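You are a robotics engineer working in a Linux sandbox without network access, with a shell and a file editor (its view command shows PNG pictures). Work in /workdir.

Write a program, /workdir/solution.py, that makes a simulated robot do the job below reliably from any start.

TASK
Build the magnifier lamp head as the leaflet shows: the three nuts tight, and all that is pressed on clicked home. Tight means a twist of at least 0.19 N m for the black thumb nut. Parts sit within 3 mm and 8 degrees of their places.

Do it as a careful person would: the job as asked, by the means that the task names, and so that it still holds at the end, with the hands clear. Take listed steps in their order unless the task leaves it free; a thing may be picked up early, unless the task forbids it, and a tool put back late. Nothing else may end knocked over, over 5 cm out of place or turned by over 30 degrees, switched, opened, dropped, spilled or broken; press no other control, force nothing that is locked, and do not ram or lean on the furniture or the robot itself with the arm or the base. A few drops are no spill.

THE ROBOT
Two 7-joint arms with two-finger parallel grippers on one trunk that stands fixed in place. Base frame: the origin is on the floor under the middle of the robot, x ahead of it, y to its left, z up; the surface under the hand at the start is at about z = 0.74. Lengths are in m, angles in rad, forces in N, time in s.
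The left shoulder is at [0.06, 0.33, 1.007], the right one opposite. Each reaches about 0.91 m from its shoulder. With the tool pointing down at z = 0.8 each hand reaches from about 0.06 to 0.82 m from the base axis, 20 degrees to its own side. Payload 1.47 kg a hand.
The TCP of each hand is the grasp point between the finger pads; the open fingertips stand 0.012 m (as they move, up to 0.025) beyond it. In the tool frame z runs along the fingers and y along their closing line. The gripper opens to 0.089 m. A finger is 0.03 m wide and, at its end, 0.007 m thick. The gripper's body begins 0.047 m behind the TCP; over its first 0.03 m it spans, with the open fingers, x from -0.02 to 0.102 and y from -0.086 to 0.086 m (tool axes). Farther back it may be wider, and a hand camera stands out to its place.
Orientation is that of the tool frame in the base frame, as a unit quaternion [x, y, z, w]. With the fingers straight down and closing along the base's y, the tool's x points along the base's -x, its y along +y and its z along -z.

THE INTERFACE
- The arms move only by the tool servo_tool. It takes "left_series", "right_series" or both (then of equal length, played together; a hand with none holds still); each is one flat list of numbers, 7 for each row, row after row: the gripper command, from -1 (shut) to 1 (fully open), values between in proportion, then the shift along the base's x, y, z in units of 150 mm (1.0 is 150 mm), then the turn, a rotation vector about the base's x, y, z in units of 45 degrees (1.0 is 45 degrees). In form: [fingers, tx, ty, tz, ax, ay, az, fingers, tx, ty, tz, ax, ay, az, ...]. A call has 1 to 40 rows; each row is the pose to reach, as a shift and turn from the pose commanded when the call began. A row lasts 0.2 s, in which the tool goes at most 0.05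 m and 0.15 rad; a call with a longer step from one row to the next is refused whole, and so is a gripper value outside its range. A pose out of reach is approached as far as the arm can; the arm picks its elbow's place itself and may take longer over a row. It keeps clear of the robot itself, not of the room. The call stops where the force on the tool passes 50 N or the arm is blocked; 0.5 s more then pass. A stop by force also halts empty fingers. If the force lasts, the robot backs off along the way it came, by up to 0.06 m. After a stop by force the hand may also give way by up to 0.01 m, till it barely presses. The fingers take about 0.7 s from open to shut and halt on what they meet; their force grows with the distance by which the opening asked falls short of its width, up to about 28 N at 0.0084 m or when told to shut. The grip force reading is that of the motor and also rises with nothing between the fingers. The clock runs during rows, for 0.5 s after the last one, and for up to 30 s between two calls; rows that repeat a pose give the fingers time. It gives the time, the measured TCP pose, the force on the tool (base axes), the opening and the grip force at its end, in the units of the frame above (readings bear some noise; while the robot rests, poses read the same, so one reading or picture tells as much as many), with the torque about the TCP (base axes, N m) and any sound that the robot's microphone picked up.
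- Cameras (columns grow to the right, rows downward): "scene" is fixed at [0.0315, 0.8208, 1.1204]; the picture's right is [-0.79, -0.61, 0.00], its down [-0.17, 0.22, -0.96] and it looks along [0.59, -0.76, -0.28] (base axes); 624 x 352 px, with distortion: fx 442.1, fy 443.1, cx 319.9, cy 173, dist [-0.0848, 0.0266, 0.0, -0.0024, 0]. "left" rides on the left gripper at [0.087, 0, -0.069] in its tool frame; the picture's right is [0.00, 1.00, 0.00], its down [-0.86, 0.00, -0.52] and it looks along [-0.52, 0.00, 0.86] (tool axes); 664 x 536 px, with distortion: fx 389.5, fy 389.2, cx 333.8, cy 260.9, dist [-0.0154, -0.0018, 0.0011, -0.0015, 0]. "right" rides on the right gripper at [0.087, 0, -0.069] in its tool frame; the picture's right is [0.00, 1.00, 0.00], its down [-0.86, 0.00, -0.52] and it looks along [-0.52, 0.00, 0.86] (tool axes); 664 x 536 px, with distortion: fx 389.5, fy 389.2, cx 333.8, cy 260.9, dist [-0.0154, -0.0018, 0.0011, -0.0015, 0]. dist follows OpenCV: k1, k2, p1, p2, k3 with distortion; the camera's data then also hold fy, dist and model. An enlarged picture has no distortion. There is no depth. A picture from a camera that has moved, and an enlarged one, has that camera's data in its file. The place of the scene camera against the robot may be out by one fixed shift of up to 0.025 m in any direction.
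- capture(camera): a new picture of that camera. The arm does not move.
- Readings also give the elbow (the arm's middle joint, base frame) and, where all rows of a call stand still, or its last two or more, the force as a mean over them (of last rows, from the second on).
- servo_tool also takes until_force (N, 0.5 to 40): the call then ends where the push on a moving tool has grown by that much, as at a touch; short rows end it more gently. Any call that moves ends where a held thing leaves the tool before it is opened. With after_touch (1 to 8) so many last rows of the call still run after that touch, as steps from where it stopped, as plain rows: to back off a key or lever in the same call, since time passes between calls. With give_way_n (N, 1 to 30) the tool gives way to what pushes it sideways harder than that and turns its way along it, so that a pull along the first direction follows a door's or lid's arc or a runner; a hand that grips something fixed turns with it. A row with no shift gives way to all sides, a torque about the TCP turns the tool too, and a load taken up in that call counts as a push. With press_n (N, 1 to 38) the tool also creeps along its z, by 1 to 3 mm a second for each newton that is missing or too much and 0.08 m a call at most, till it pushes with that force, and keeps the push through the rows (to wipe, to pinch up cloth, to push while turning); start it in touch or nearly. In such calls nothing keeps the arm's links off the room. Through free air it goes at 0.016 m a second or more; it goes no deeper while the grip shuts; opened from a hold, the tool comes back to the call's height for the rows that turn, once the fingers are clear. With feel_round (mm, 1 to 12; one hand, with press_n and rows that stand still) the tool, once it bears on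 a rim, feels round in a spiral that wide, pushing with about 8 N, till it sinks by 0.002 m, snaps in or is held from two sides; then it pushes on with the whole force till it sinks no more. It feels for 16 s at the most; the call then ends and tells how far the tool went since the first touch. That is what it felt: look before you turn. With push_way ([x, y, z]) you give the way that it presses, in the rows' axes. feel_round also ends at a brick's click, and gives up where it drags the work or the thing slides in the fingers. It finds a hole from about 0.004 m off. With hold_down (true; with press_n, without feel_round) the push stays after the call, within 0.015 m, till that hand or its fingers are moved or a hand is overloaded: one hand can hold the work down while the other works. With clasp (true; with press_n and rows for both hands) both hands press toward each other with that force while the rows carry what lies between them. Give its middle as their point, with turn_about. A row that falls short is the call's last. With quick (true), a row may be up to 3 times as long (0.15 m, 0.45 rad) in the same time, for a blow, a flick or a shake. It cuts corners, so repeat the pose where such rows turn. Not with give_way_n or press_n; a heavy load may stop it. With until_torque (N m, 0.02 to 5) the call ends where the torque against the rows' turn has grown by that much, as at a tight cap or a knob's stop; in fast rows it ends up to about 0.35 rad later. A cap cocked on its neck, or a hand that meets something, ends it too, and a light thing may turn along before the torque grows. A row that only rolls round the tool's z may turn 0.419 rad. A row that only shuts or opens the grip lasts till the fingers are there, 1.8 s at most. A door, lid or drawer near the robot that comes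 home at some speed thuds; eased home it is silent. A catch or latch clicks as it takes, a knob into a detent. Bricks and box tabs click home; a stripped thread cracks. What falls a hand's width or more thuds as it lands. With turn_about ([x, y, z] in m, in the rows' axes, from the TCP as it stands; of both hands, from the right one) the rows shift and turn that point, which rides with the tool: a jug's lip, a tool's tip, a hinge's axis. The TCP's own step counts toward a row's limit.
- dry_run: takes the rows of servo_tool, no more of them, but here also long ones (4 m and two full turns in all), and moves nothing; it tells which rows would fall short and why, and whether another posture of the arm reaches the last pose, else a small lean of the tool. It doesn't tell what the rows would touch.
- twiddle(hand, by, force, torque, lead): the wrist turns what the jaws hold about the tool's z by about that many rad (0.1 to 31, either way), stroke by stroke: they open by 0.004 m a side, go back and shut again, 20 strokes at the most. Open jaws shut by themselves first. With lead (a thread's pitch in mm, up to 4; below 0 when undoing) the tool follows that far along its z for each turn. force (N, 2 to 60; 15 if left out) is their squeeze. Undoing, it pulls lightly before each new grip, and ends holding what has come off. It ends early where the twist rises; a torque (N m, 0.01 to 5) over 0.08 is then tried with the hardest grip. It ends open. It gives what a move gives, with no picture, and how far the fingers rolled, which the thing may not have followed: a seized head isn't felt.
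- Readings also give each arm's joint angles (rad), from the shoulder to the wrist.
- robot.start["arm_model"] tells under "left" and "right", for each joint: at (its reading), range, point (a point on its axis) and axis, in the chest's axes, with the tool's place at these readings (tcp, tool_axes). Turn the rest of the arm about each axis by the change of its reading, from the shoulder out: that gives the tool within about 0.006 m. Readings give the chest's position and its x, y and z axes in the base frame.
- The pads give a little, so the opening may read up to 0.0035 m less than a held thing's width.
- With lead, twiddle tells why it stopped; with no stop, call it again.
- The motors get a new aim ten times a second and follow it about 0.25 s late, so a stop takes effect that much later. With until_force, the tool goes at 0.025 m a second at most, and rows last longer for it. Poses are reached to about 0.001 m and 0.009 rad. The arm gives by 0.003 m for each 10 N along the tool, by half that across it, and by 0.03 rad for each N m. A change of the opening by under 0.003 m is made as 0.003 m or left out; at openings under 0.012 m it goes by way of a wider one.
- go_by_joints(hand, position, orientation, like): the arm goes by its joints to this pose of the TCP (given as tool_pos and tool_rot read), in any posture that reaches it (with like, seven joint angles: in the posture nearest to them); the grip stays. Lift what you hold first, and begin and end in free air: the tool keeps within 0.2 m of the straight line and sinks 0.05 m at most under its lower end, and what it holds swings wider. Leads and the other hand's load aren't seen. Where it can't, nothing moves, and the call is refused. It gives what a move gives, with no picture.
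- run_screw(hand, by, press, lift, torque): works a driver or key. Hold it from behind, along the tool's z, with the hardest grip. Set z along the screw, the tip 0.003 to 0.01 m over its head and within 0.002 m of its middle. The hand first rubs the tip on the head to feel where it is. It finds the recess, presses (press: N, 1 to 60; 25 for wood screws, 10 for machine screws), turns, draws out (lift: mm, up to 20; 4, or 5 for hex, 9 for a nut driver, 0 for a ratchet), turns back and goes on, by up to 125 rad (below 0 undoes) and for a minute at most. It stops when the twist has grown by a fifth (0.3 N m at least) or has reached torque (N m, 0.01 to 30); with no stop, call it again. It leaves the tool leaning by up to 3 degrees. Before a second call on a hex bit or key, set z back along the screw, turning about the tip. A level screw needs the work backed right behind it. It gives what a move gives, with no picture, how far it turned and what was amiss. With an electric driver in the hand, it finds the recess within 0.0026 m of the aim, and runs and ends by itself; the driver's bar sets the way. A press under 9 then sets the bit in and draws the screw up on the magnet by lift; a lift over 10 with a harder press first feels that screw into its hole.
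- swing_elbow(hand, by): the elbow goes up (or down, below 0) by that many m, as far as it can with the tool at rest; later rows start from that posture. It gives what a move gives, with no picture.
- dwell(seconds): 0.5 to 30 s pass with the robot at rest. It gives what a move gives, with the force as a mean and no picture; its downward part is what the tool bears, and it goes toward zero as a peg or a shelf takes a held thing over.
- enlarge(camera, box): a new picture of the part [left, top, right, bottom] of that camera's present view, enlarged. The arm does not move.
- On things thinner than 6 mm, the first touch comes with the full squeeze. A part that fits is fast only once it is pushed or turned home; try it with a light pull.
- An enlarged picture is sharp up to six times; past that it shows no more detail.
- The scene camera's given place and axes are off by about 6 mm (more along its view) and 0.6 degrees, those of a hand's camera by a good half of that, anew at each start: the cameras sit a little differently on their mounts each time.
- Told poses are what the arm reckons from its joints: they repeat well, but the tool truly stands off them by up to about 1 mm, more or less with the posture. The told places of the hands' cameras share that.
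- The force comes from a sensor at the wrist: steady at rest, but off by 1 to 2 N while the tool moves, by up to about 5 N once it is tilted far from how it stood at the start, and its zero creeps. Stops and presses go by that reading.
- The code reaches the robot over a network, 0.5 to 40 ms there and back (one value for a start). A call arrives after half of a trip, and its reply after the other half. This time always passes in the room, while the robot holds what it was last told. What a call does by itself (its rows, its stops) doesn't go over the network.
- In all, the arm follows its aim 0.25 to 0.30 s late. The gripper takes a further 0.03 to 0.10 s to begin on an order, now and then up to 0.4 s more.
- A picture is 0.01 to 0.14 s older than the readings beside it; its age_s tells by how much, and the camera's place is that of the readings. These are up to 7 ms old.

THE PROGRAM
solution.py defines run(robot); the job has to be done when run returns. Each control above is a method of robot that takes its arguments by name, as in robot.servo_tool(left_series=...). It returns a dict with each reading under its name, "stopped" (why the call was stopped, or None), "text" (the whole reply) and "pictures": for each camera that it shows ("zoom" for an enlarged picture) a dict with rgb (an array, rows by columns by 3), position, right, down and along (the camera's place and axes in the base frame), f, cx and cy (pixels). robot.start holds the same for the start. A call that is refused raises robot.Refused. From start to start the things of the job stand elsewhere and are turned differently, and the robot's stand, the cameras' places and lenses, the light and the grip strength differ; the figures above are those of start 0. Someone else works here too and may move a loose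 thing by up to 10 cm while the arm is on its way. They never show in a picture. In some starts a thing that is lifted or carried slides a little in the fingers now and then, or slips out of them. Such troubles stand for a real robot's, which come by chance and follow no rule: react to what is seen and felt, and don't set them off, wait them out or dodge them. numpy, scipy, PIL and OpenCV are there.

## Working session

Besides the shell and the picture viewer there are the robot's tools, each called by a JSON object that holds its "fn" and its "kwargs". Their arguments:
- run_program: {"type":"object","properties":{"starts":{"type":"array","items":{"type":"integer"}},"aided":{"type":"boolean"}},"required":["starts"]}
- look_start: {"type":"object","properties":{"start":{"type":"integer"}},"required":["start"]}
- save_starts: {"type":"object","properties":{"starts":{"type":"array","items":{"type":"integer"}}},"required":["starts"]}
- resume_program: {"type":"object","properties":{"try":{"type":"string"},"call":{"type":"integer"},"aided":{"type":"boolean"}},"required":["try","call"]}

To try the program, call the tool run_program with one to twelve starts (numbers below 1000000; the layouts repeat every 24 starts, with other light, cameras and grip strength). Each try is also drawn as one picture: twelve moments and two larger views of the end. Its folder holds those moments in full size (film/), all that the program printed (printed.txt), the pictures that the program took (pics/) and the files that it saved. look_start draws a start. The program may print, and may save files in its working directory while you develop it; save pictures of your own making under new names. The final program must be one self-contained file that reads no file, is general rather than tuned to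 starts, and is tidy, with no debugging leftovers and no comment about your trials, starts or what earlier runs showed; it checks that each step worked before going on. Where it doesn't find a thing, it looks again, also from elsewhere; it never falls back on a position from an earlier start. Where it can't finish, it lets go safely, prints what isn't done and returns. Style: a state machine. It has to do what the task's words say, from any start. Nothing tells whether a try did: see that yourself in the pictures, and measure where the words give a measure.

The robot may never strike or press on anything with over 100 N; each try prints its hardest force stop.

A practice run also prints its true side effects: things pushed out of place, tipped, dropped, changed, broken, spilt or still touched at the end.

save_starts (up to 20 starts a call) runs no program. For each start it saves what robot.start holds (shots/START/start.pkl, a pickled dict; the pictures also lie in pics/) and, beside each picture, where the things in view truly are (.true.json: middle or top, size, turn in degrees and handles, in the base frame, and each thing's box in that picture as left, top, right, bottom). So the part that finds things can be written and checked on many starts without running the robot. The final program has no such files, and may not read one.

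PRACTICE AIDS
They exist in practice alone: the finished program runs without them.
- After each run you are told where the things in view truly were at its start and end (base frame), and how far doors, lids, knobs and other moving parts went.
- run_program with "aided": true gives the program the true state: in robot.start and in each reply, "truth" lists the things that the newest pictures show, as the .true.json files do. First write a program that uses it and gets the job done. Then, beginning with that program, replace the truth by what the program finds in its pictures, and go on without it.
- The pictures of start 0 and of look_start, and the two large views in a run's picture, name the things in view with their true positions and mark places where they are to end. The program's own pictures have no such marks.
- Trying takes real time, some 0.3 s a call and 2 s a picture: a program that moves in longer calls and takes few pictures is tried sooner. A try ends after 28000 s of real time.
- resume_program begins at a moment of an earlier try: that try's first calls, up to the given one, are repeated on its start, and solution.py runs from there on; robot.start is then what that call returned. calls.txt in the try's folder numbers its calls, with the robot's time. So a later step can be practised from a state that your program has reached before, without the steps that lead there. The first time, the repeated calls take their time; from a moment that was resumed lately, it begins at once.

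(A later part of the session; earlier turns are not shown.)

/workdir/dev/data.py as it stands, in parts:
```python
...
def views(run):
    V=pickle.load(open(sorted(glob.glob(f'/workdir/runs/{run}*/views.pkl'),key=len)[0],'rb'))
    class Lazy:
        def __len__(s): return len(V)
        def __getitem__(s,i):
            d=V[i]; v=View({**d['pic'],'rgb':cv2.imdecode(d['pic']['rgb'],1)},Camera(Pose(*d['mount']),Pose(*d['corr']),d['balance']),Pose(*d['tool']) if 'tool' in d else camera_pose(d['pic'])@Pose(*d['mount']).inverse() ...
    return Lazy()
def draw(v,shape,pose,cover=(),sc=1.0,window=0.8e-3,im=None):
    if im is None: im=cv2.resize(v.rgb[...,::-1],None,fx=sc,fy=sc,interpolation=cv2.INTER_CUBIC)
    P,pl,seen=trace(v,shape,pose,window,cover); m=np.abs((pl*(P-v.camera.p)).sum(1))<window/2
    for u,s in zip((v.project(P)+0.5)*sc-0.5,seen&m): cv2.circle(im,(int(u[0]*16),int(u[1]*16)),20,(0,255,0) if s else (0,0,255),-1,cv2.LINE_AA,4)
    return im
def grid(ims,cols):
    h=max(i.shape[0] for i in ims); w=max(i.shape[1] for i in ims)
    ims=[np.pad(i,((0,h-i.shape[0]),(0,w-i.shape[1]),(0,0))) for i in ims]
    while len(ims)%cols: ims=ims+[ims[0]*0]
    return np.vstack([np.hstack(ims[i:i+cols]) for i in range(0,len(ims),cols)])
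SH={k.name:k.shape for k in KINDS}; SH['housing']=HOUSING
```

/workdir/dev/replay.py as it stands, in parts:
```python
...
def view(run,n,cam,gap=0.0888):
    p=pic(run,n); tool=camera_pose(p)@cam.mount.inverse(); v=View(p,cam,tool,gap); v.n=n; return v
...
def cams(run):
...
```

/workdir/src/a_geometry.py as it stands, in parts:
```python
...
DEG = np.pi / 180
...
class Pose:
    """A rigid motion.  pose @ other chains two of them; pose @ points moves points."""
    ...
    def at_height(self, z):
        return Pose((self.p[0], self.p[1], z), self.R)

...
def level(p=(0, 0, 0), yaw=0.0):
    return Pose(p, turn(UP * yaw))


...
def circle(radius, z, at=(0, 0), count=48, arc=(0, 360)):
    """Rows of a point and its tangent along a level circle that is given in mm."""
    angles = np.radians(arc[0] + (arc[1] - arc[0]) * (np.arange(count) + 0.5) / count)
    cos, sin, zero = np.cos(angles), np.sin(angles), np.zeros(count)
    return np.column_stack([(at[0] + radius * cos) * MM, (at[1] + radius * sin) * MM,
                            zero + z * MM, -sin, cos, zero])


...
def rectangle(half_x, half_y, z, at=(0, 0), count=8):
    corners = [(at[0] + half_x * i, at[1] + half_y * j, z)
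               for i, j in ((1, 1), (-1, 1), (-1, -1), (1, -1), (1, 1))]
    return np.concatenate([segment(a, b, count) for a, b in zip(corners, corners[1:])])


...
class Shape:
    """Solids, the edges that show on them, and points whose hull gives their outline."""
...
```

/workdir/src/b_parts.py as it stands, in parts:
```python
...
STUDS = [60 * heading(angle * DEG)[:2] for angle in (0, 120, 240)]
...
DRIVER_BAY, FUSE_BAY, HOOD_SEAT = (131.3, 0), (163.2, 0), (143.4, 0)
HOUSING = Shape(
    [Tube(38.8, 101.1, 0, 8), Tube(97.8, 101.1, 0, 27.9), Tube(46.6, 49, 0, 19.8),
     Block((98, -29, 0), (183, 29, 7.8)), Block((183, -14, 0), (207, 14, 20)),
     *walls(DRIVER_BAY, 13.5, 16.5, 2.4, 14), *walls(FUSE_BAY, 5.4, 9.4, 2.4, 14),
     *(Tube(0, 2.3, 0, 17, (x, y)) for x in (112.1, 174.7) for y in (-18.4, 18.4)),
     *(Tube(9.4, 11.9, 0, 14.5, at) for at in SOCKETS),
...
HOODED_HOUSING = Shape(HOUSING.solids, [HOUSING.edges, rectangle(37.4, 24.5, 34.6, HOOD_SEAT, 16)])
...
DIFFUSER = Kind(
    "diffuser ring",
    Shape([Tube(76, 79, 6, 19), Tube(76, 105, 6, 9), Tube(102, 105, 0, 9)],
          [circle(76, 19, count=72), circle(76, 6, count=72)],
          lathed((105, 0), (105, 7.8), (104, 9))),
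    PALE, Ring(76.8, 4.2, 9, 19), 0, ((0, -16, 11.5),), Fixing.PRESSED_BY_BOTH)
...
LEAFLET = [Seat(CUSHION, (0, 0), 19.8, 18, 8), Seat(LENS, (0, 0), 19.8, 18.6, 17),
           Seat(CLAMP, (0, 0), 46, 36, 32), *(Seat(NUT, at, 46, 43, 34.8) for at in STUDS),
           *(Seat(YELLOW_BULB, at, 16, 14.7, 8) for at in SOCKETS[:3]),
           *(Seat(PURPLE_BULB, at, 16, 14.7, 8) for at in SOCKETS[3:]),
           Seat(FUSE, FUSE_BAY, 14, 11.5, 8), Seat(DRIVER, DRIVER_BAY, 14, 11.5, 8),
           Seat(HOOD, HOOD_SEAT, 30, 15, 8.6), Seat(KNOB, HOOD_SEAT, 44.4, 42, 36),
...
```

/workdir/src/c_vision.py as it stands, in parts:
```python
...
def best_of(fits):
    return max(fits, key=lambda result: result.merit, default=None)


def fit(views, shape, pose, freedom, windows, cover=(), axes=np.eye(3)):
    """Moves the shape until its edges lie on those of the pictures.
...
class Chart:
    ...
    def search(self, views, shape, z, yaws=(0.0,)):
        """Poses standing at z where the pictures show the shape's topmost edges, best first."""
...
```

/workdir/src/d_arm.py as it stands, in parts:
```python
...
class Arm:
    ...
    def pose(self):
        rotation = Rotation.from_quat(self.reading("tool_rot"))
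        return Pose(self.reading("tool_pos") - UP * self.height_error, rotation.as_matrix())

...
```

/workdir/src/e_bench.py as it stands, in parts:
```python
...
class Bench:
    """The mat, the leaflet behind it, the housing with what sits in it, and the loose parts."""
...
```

```bash
cd /workdir; cat > dev/margins.py <<'EOF'
import re,glob,sys,collections,numpy as np
D=collections.defaultdict(list)
for f in sorted(sum((glob.glob(f'/workdir/runs/{r}*/log.txt') for r in sys.argv[1:]),[])):
    st=kind=''; pend=None
    for l in open(f):
        m=re.match(r'\s*[\d.]+ ([A-Z_]+) (.*?) ?#\d',l)
        if m: st,kind=m.groups(); continue
        m=re.search(r'fit (\w+) \[(.*?)\] (\d+)/(\d+)',l)
        if m:
            who,vs,a,b=m.groups(); key=(who,st,kind.split()[-1] if kind not in('cushion ring','clamp ring','diffuser ring') and kind else kind[:7])
            e=(int(a)/max(int(b),1),int(a),f.split('/')[-2][1:].replace('_start','s'),vs.split(',')[0])
            if D[key] and D[key][-1][2:]==e[2:]: D[key][-1]=max(D[key][-1],e)
            else: D[key].append(e)
for k in sorted(D):
    v=sorted(D[k]); print(*k,len(v),'med %.2f'%np.median([x[0] for x in v]),' '.join(f'{x[0]:.2f}/{x[1]}@{x[2]}:{x[3]}' for x in v[:3]))
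EOF
python3 dev/margins.py 038 042 043
```

```text
pick PICK clamp r 42 med 0.98 0.88/139@38s0:128 0.90/142@38s0:107 0.91/144@38s0:86
pick PICK cushion 32 med 1.00 0.98/111@43s42:29 0.99/110@43s49:29 0.99/111@38s5:29
pick PICK diffuse 30 med 0.94 0.89/85@43s35:288 0.91/77@42s27:250 0.91/79@38s5:250
pick PICK driver 37 med 1.00 0.86/69@42s30:231 0.96/77@43s57:254 0.97/78@42s36:233
pick PICK fuse 57 med 1.00 1.00/48@38s5:207 1.00/48@38s8:79 1.00/48@42s29:224
pick PICK hood 27 med 1.00 1.00/47@38s13:255 1.00/48@42s37:227 1.00/48@43s33:297
pick PICK knob 34 med 0.99 0.92/77@38s10:63 0.93/78@38s12:236 0.93/78@43s40:274
pick PICK lens 34 med 0.99 0.02/3@42s28:39 0.04/5@42s31:45 0.06/8@43s41:42
pick PICK nut 120 med 0.97 0.00/0@38s13:92 0.86/80@43s57:104 0.87/81@43s40:89
pick PICK unit 223 med 1.00 0.02/1@43s33:176 0.86/62@43s39:223 0.86/62@43s40:234
recognise INSPECT clamp r 31 med 0.97 0.69/438@43s33:72 0.84/528@38s9:52 0.87/545@42s31:56
recognise INSPECT cushion 32 med 0.99 0.85/324@43s43:26 0.86/326@43s35:43 0.91/344@43s49:26
recognise INSPECT diffuse 30 med 0.85 0.67/347@43s39:272 0.76/391@42s37:258 0.79/410@38s5:247
recognise INSPECT driver 7 med 0.97 0.89/157@42s34:271 0.97/232@38s12:213 0.97/233@43s35:239
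recognise INSPECT fuse 5 med 0.99 0.77/126@38s8:73 0.98/200@42s31:231 0.99/201@42s27:212
recognise INSPECT hood 27 med 0.99 0.82/150@43s39:256 0.82/144@43s48:235 0.83/146@42s29:245
recognise INSPECT knob 2 med 0.95 0.95/240@43s57:267 0.96/241@42s27:239
recognise INSPECT lens 34 med 0.95 0.02/7@42s28:40 0.03/12@42s31:46 0.05/20@43s41:43
recognise INSPECT nut 32 med 0.94 0.00/0@38s13:93 0.79/217@43s39:68 0.86/245@42s26:62
recognise INSPECT unit 24 med 0.97 0.06/10@43s33:177 0.78/168@43s39:170 0.81/174@42s26:207
refit ALIGN clamp r 84 med 0.95 0.76/191@38s0:124 0.78/193@38s0:110 0.79/197@38s0:68
refit ALIGN cushion 62 med 0.97 0.89/408@42s29:30 0.92/407@43s42:30 0.92/387@42s30:30
refit ALIGN diffuse 56 med 0.92 0.78/25@38s14:255 0.80/67@42s37:262 0.80/20@43s43:257
refit ALIGN driver 52 med 0.90 0.78/47@42s27:226 0.80/176@43s42:259 0.81/171@43s48:231
refit ALIGN fuse 52 med 0.89 0.62/16@43s48:225 0.62/16@43s49:282 0.64/180@42s30:224
refit ALIGN hood 54 med 0.91 0.00/0@38s12:231 0.00/0@38s13:258 0.00/0@42s26:249
refit ALIGN knob 55 med 0.90 0.69/24@42s31:265 0.75/157@43s42:275 0.79/31@38s14:247
refit ALIGN lens 62 med 0.96 0.87/310@42s29:46 0.92/288@42s30:43 0.93/310@38s5:59
refit ALIGN nut 176 med 0.95 0.87/341@42s30:70 0.88/248@43s42:101 0.89/341@42s32:76
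refit ALIGN unit 341 med 0.95 0.84/274@42s30:204 0.84/279@38s5:184 0.86/269@43s41:187
refit DRAW_NEAR cushion 14 med 0.97 0.94/302@42s35:27 0.94/305@42s35:26 0.96/284@42s33:26
refit INSPECT clamp r 119 med 0.93 0.80/1039@38s0:118 0.80/1040@38s0:125 0.81/1046@38s0:140
refit INSPECT cushion 32 med 0.93 0.82/787@42s35:35 0.83/794@43s35:50 0.91/871@43s59:47
refit INSPECT diffuse 30 med 0.75 0.64/219@43s35:292 0.67/196@43s41:258 0.67/222@42s37:265
refit INSPECT lens 31 med 0.96 0.84/774@42s36:52 0.86/794@38s12:43 0.89/829@43s35:60
refit INSPECT nut 113 med 0.94 0.80/275@38s9:103 0.81/276@38s9:118 0.84/380@42s29:80
refit INSPECT unit 8 med 0.97 0.75/179@38s7:216 0.91/306@38s7:55 0.96/234@38s7:140
refit PRESS driver 1 med 0.88 0.88/181@43s39:254
refit PRESS hood 6 med 0.97 0.96/119@43s49:302 0.96/79@43s49:331 0.96/79@43s49:357
refit PRESS knob 2 med 0.90 0.82/155@38s12:243 0.98/146@43s59:268
refit RUN_DOWN nut 452 med 0.95 0.87/282@38s12:70 0.87/276@42s36:80 0.87/283@42s32:82
refit TIGHTEN unit 672 med 0.96 0.64/233@38s5:138 0.80/291@38s5:147 0.88/316@38s5:123
see_hold ALIGN clamp r 42 med 0.96 0.90/133@43s42:60 0.90/126@42s30:54 0.92/127@42s29:57
see_hold ALIGN cushion 31 med 0.99 0.95/89@42s28:31 0.95/79@38s0:31 0.95/80@42s26:31
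see_hold ALIGN diffuse 30 med 0.86 0.40/21@43s35:272 0.55/26@38s5:252 0.56/29@43s38:258
see_hold ALIGN driver 26 med 0.97 0.66/53@43s42:260 0.75/60@42s37:221 0.82/66@42s31:248
see_hold ALIGN fuse 26 med 0.84 0.74/45@43s35:233 0.78/53@38s12:207 0.78/53@42s26:228
see_hold ALIGN hood 27 med 0.80 0.67/24@43s57:264 0.68/30@38s14:238 0.69/25@42s37:229
see_hold ALIGN knob 28 med 0.96 0.50/35@42s37:237 0.93/74@43s48:248 0.94/79@42s30:253
see_hold ALIGN lens 31 med 0.95 0.87/88@43s59:55 0.88/90@43s35:58 0.88/91@38s9:47
see_hold ALIGN nut 88 med 0.95 0.85/82@42s28:90 0.86/83@43s43:67 0.86/83@43s59:101
see_hold ALIGN unit 172 med 0.91 0.29/19@43s33:213 0.30/19@43s40:187 0.37/25@43s39:191
see_hold INSERT clamp r 1 med 0.91 0.91/112@38s0:132
```

```bash
cd /workdir; cat > /tmp/r3.py <<'EOF'
exec(open('/workdir/dev/data.py').read())
ims=[]
for run,n,who in (('043_start39',272,'recognise'),('042_start37',258,'recognise'),('043_start35',292,'refit')):
    V=views(run); f=[f for f in V[n].d['fits'] if f[0]==who][0]; print(f[:3])
    p=Pose(f[3],f[4])
    cover=[]
    if who=='refit':
        b=Bench(p); b.seated={s:s.pose() for s in LEAFLET[:-1]}; cover=b.cover()+[(DIFFUSER.shape,p@LEAFLET[-1].pose())]
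    ims+=[draw(V[k],HOODED_HOUSING if who=='refit' else SH[f[2]],p,cover,0.9) for k in f[1]]
cv2.imwrite('/tmp/a.png',grid(ims,3))
EOF
python3 /tmp/r3.py
```

```text
('recognise', [272, 273, 274], 'diffuser ring')
('recognise', [258, 259, 260], 'diffuser ring')
('refit', [292, 293, 294], 'housing')
```

View /tmp/a.png

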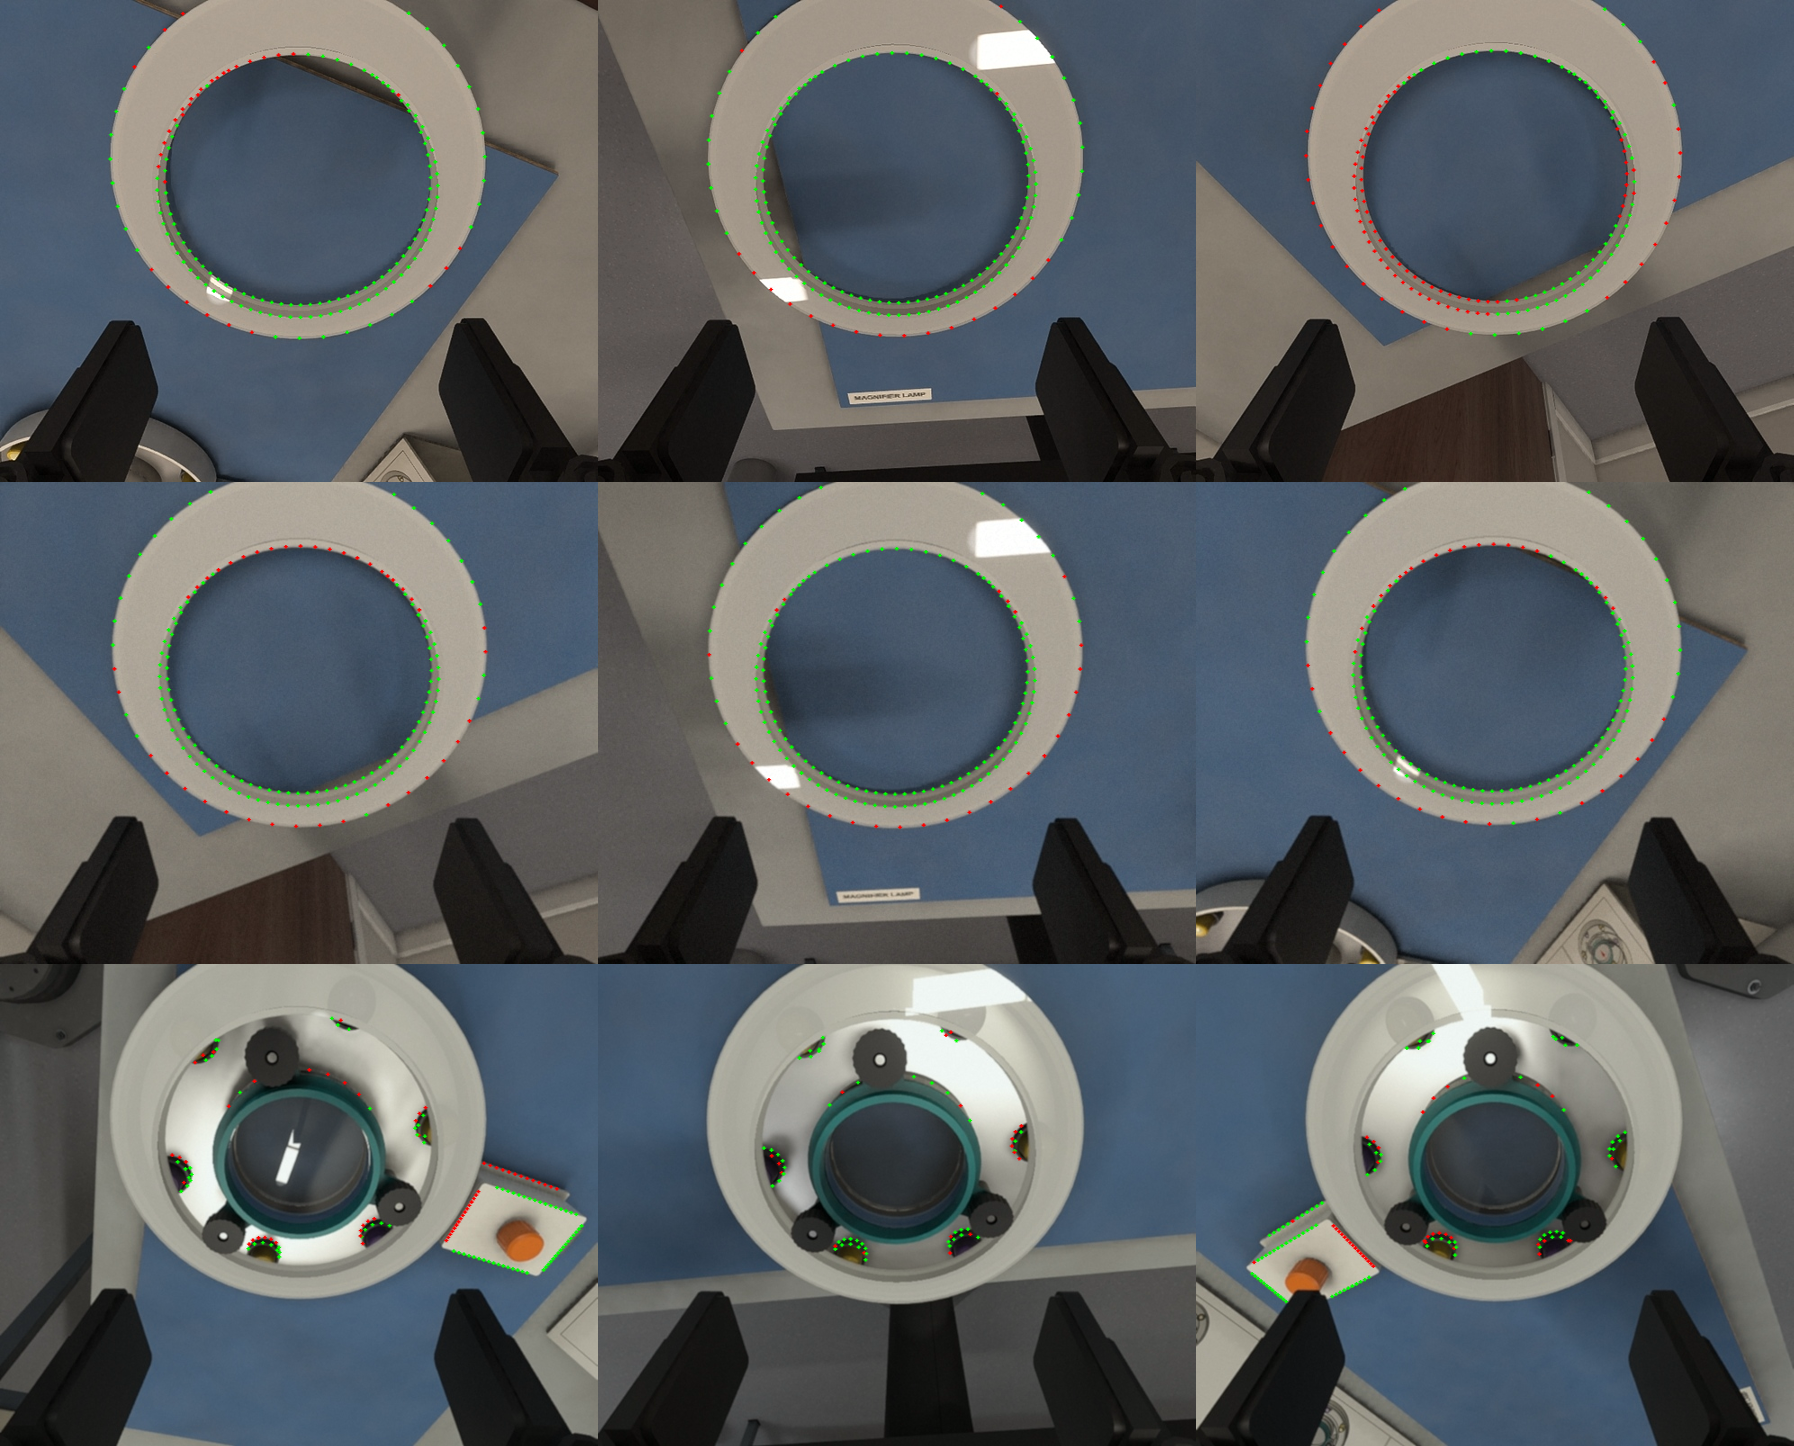

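```bash
cd /workdir; cat > /tmp/r4.py <<'EOF'
exec(open('/workdir/dev/replay.py').read())
import re
np.set_printoptions(precision=2)
hood=rectangle(37.4, 24.5, 34.6, HOOD_SEAT, 16)
def variant(z,cl=False): return Shape(HOUSING.solids,[HOUSING.edges,hood,*(circle(r,z,at,c) for at in STUDS for r,c in ((12.33,48),(3.23,12))),*([circle(40.35,44.7),circle(44.05,44.7)] if cl else [])])
S=[HOODED_HOUSING,variant(48.8),variant(48.4),variant(48.8,True)]
def test(name,vs,p):
    b=Bench(p); b.seated={s:s.pose() for s in LEAFLET[:-1]}; cover=b.cover()+[(DIFFUSER.shape,p@LEAFLET[-1].pose())]
    out=[]
    for sh in S:
        r=fit(vs,sh,p,(5,5,1.5,.2,.2,5),(3,2,1.5,1,.8,.8),cover); one=[fit([v],sh,p,(5,5,1.5,.2,.2,5),(3,2,1.5,1,.8,.8),cover).share for v in vs]
        out.append(f'{r.share:.2f}/{r.matched} min1 {min(one):.2f} d{np.linalg.norm((r.pose.p-p.p)[:2])*1e3:.1f} z{(r.pose.p[2]-p.p[2])*1e3:+.1f}')
    print(name,' | '.join(out))
for f in sorted(glob.glob('/workdir/runs/04[23]*/log.txt')):
    run=f.split('/')[-2]; t=open(f).read(); m=re.findall(r'INSPECT diffuser ring.*\n(?:.*(?:swing|dry).*\n)*.*fit refit \[(\d+), (\d+), (\d+)\]',t)
    if not m: continue
    V=views(run); ns=list(map(int,m[0])); ft=[x for x in V[ns[0]].d['fits'] if x[0]=='refit'][0]
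    # the pose known before the diffuser came on
    prev=[x for k in range(ns[0]) for x in V.__getitem__(k).d.get('fits',[]) if x[0]=='refit'] if 0 else None
    test(run,[V[n] for n in ns],level(ft[3],Pose(ft[3],ft[4]).yaw))
run='046_start62'; C=cams(run)
for c,h in C:
    b=Bench(h); b.seated={s:s.pose() for s in LEAFLET[:-1]}
    v=view(run,2279,c,0.004); print(b.housing.p*1e3)
    for ns in ([2297,2300,2303],[2337]): test(run,[view(run,n,c) for n in ns],h)
EOF
python3 /tmp/r4.py
```

```text
042_start26 0.77/232 min1 0.76 d0.0 z-0.0 | 0.84/710 min1 0.82 d0.0 z-0.2 | 0.84/706 min1 0.82 d0.0 z+0.1 | 0.74/833 min1 0.73 d0.0 z-0.2
042_start27 0.69/219 min1 0.63 d0.0 z-0.0 | 0.79/673 min1 0.78 d0.1 z-0.4 | 0.79/674 min1 0.80 d0.1 z-0.1 | 0.70/797 min1 0.70 d0.2 z-0.4
042_start28 0.76/226 min1 0.75 d0.0 z-0.0 | 0.84/705 min1 0.82 d0.0 z-0.2 | 0.83/698 min1 0.82 d0.1 z+0.1 | 0.77/868 min1 0.75 d0.1 z-0.1
042_start29 0.76/232 min1 0.75 d0.0 z+0.0 | 0.86/720 min1 0.82 d0.0 z-0.0 | 0.85/721 min1 0.81 d0.0 z+0.3 | 0.86/974 min1 0.83 d0.0 z-0.0
042_start30 0.79/247 min1 0.75 d0.0 z+0.0 | 0.87/745 min1 0.86 d0.0 z+0.1 | 0.86/736 min1 0.85 d0.1 z+0.4 | 0.79/894 min1 0.77 d0.1 z+0.1
042_start31 0.77/229 min1 0.74 d0.0 z+0.0 | 0.85/705 min1 0.82 d0.1 z-0.3 | 0.85/712 min1 0.83 d0.0 z+0.0 | 0.88/989 min1 0.86 d0.0 z-0.2
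042_start32 0.75/222 min1 0.75 d0.0 z+0.0 | 0.81/680 min1 0.78 d0.0 z-0.3 | 0.81/682 min1 0.81 d0.0 z+0.0 | 0.80/899 min1 0.78 d0.1 z-0.2
042_start34 0.76/220 min1 0.77 d0.0 z+0.0 | 0.84/694 min1 0.82 d0.0 z-0.1 | 0.82/674 min1 0.81 d0.1 z+0.2 | 0.77/861 min1 0.77 d0.0 z-0.1
042_start36 0.77/248 min1 0.76 d0.0 z-0.0 | 0.87/758 min1 0.85 d0.1 z-0.1 | 0.85/737 min1 0.84 d0.0 z+0.2 | 0.85/987 min1 0.84 d0.0 z-0.1
042_start37 0.68/217 min1 0.66 d0.0 z-0.0 | 0.73/630 min1 0.71 d0.2 z-0.4 | 0.75/643 min1 0.72 d0.1 z-0.1 | 0.71/821 min1 0.71 d0.4 z-0.3
043_start33 0.77/246 min1 0.73 d0.0 z+0.0 | 0.82/706 min1 0.78 d0.0 z-0.3 | 0.84/722 min1 0.79 d0.0 z+0.0 | 0.71/819 min1 0.69 d0.0 z-0.3
043_start35 0.78/265 min1 0.76 d0.1 z+0.0 | 0.78/690 min1 0.80 d0.3 z+0.3 | 0.76/672 min1 0.80 d0.2 z+0.6 | 0.77/901 min1 0.80 d0.3 z+0.6
043_start38 0.77/261 min1 0.76 d0.0 z-0.0 | 0.84/734 min1 0.84 d0.1 z-0.1 | 0.84/737 min1 0.81 d0.1 z+0.1 | 0.82/958 min1 0.80 d0.0 z-0.1
043_start39 0.73/246 min1 0.71 d0.1 z-0.1 | 0.69/605 min1 0.81 d0.1 z-0.4 | 0.71/621 min1 0.82 d0.1 z-0.1 | 0.70/816 min1 0.86 d0.1 z-0.4
043_start40 0.68/225 min1 0.69 d0.0 z-0.0 | 0.82/712 min1 0.78 d0.0 z-0.2 | 0.82/719 min1 0.79 d0.0 z+0.1 | 0.71/821 min1 0.70 d0.0 z-0.2
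043_start41 0.69/234 min1 0.61 d0.0 z+0.0 | 0.79/690 min1 0.75 d0.0 z-0.3 | 0.81/709 min1 0.77 d0.0 z+0.0 | 0.78/907 min1 0.75 d0.1 z-0.3
043_start42 0.80/249 min1 0.77 d0.0 z+0.0 | 0.86/733 min1 0.84 d0.0 z-0.2 | 0.86/732 min1 0.84 d0.0 z+0.1 | 0.77/878 min1 0.76 d0.0 z-0.2
043_start43 0.74/244 min1 0.61 d0.0 z-0.0 | 0.82/712 min1 0.78 d0.1 z-0.3 | 0.83/720 min1 0.80 d0.0 z+0.0 | 0.79/918 min1 0.77 d0.1 z-0.3
043_start48 0.77/236 min1 0.74 d0.0 z-0.0 | 0.84/709 min1 0.83 d0.1 z-0.2 | 0.84/714 min1 0.84 d0.0 z+0.1 | 0.88/1002 min1 0.85 d0.2 z-0.2
043_start49 0.75/223 min1 0.79 d0.0 z-0.0 | 0.83/691 min1 0.83 d0.0 z+0.1 | 0.81/681 min1 0.82 d0.1 z+0.4 | 0.84/951 min1 0.85 d0.2 z+0.2
043_start57 0.77/242 min1 0.77 d0.0 z-0.1 | 0.87/741 min1 0.85 d0.0 z-0.1 | 0.85/724 min1 0.84 d0.1 z+0.2 | 0.86/986 min1 0.86 d0.1 z-0.1
043_start59 0.74/235 min1 0.75 d0.1 z-0.0 | 0.82/699 min1 0.79 d0.1 z-0.3 | 0.83/715 min1 0.82 d0.1 z+0.0 | 0.85/976 min1 0.84 d0.0 z-0.3
housing 1 [604.01  58.77 750.  ]
[605.09  57.41 750.  ]
046_start62 0.37/100 min1 0.43 d0.8 z-1.0 | 0.76/621 min1 0.78 d3.1 z-0.3 | 0.78/642 min1 0.78 d3.2 z-0.0 | 0.81/891 min1 0.26 d3.1 z-0.3
046_start62 0.45/33 min1 0.45 d0.6 z-0.4 | 0.82/211 min1 0.82 d2.8 z+0.0 | 0.83/214 min1 0.83 d2.8 z+0.3 | 0.86/302 min1 0.86 d2.9 z+0.0
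[606.27  58.08 750.  ]
046_start62 0.39/115 min1 0.35 d0.8 z-0.4 | 0.25/211 min1 0.22 d0.8 z-0.4 | 0.28/171 min1 0.22 d0.8 z-0.5 | 0.27/298 min1 0.24 d0.6 z-0.4
046_start62 0.30/21 min1 0.30 d0.5 z-0.3 | 0.22/56 min1 0.22 d0.9 z-0.1 | 0.21/53 min1 0.21 d0.8 z-0.3 | 0.26/84 min1 0.26 d1.0 z-0.8
```

```bash
cd /workdir; cat > /tmp/r5.py <<'EOF'
exec(open('/workdir/dev/replay.py').read())
np.set_printoptions(precision=1)
run='046_start62'; C=cams(run)
hood=rectangle(37.4, 24.5, 34.6, HOOD_SEAT, 16)
S=Shape(HOUSING.solids,[HOUSING.edges,hood,*(circle(r,48.6,at,c) for at in STUDS for r,c in ((12.33,48),(3.23,12)))])
for n in (2160,2170,2175,2220,2225,2279,2284,2297):
    out=[]
    for c,h in C:
        b=Bench(h); b.seated={s:s.pose() for s in LEAFLET[:14+(n>2180)+(n>2230)]}
        v=view(run,n,c,0.01); cover=b.cover()
        if n>=2279: cover.append((DIFFUSER.shape,(h@LEAFLET[-1].pose()).at_height(v.tool.p[2]-0.0 if n<2290 else 0.773)))
        r=best_of(fit([v],S if n>2180 else HOUSING,h,(5,5,1.5,.2,.2,5),(*w,3,2,1.5,1,.8,.8),cover) for w in ((),(8,6,5,4)))
        out.append(f'{r.matched}/{r.visible} {r.pose.p*1e3} {r.pose.yaw/DEG:.1f}')
    print(n,*out,sep='  |  ')
EOF
python3 /tmp/r5.py; sed -n 2204,2223p runs/046_start62/calls.txt | tr '\n' ';'
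```

```text
2160  |  22/62 [604.2  57.5 750. ] 0.2  |  35/62 [605.   58.9 750. ] -0.0
2170  |  190/269 [602.2  58.1 750.1] 0.0  |  108/275 [605.8  59.3 749.9] -0.8
2175  |  8/82 [606.2  57.9 750. ] 0.0  |  17/85 [607.4  58.9 749.9] 1.6
2220  |  191/261 [602.4  57.9 750.3] 0.1  |  139/278 [604.1  56.3 749.7] 0.6
2225  |  42/68 [605.   56.6 749.9] 0.7  |  35/53 [604.7  56.3 750.2] 0.3
2279  |  139/182 [601.9  57.2 749.8] 0.1  |  59/121 [604.6  61.7 748.9] 0.0
2284  |  46/70 [601.9  58.4 750.2] 0.8  |  23/61 [605.3  58.4 750.2] -0.4
2297  |  226/288 [602.2  57.3 749.8] 0.2  |  92/256 [605.4  57.8 749.2] 0.3
2204 2782.4 s enlarge;2205 2783.2 s servo_tool;2206 2785.3 s servo_tool;2207 2786.3 s dwell;2208 2786.3 s enlarge;2209 2786.8 s enlarge;2210 2788.2 s servo_tool;2211 2789.3 s dwell;2212 2790.0 s servo_tool;2213 2791.0 s dwell;2214 2791.8 s servo_tool;2215 2792.8 s dwell;2216 2794.8 s servo_tool;2217 2795.8 s dwell;2218 2796.7 s servo_tool;2219 2797.8 s servo_tool;2220 2799.2 s servo_tool;2221 2800.2 s dwell;2222 2800.2 s enlarge;2223 2801.9 s servo_tool;
```

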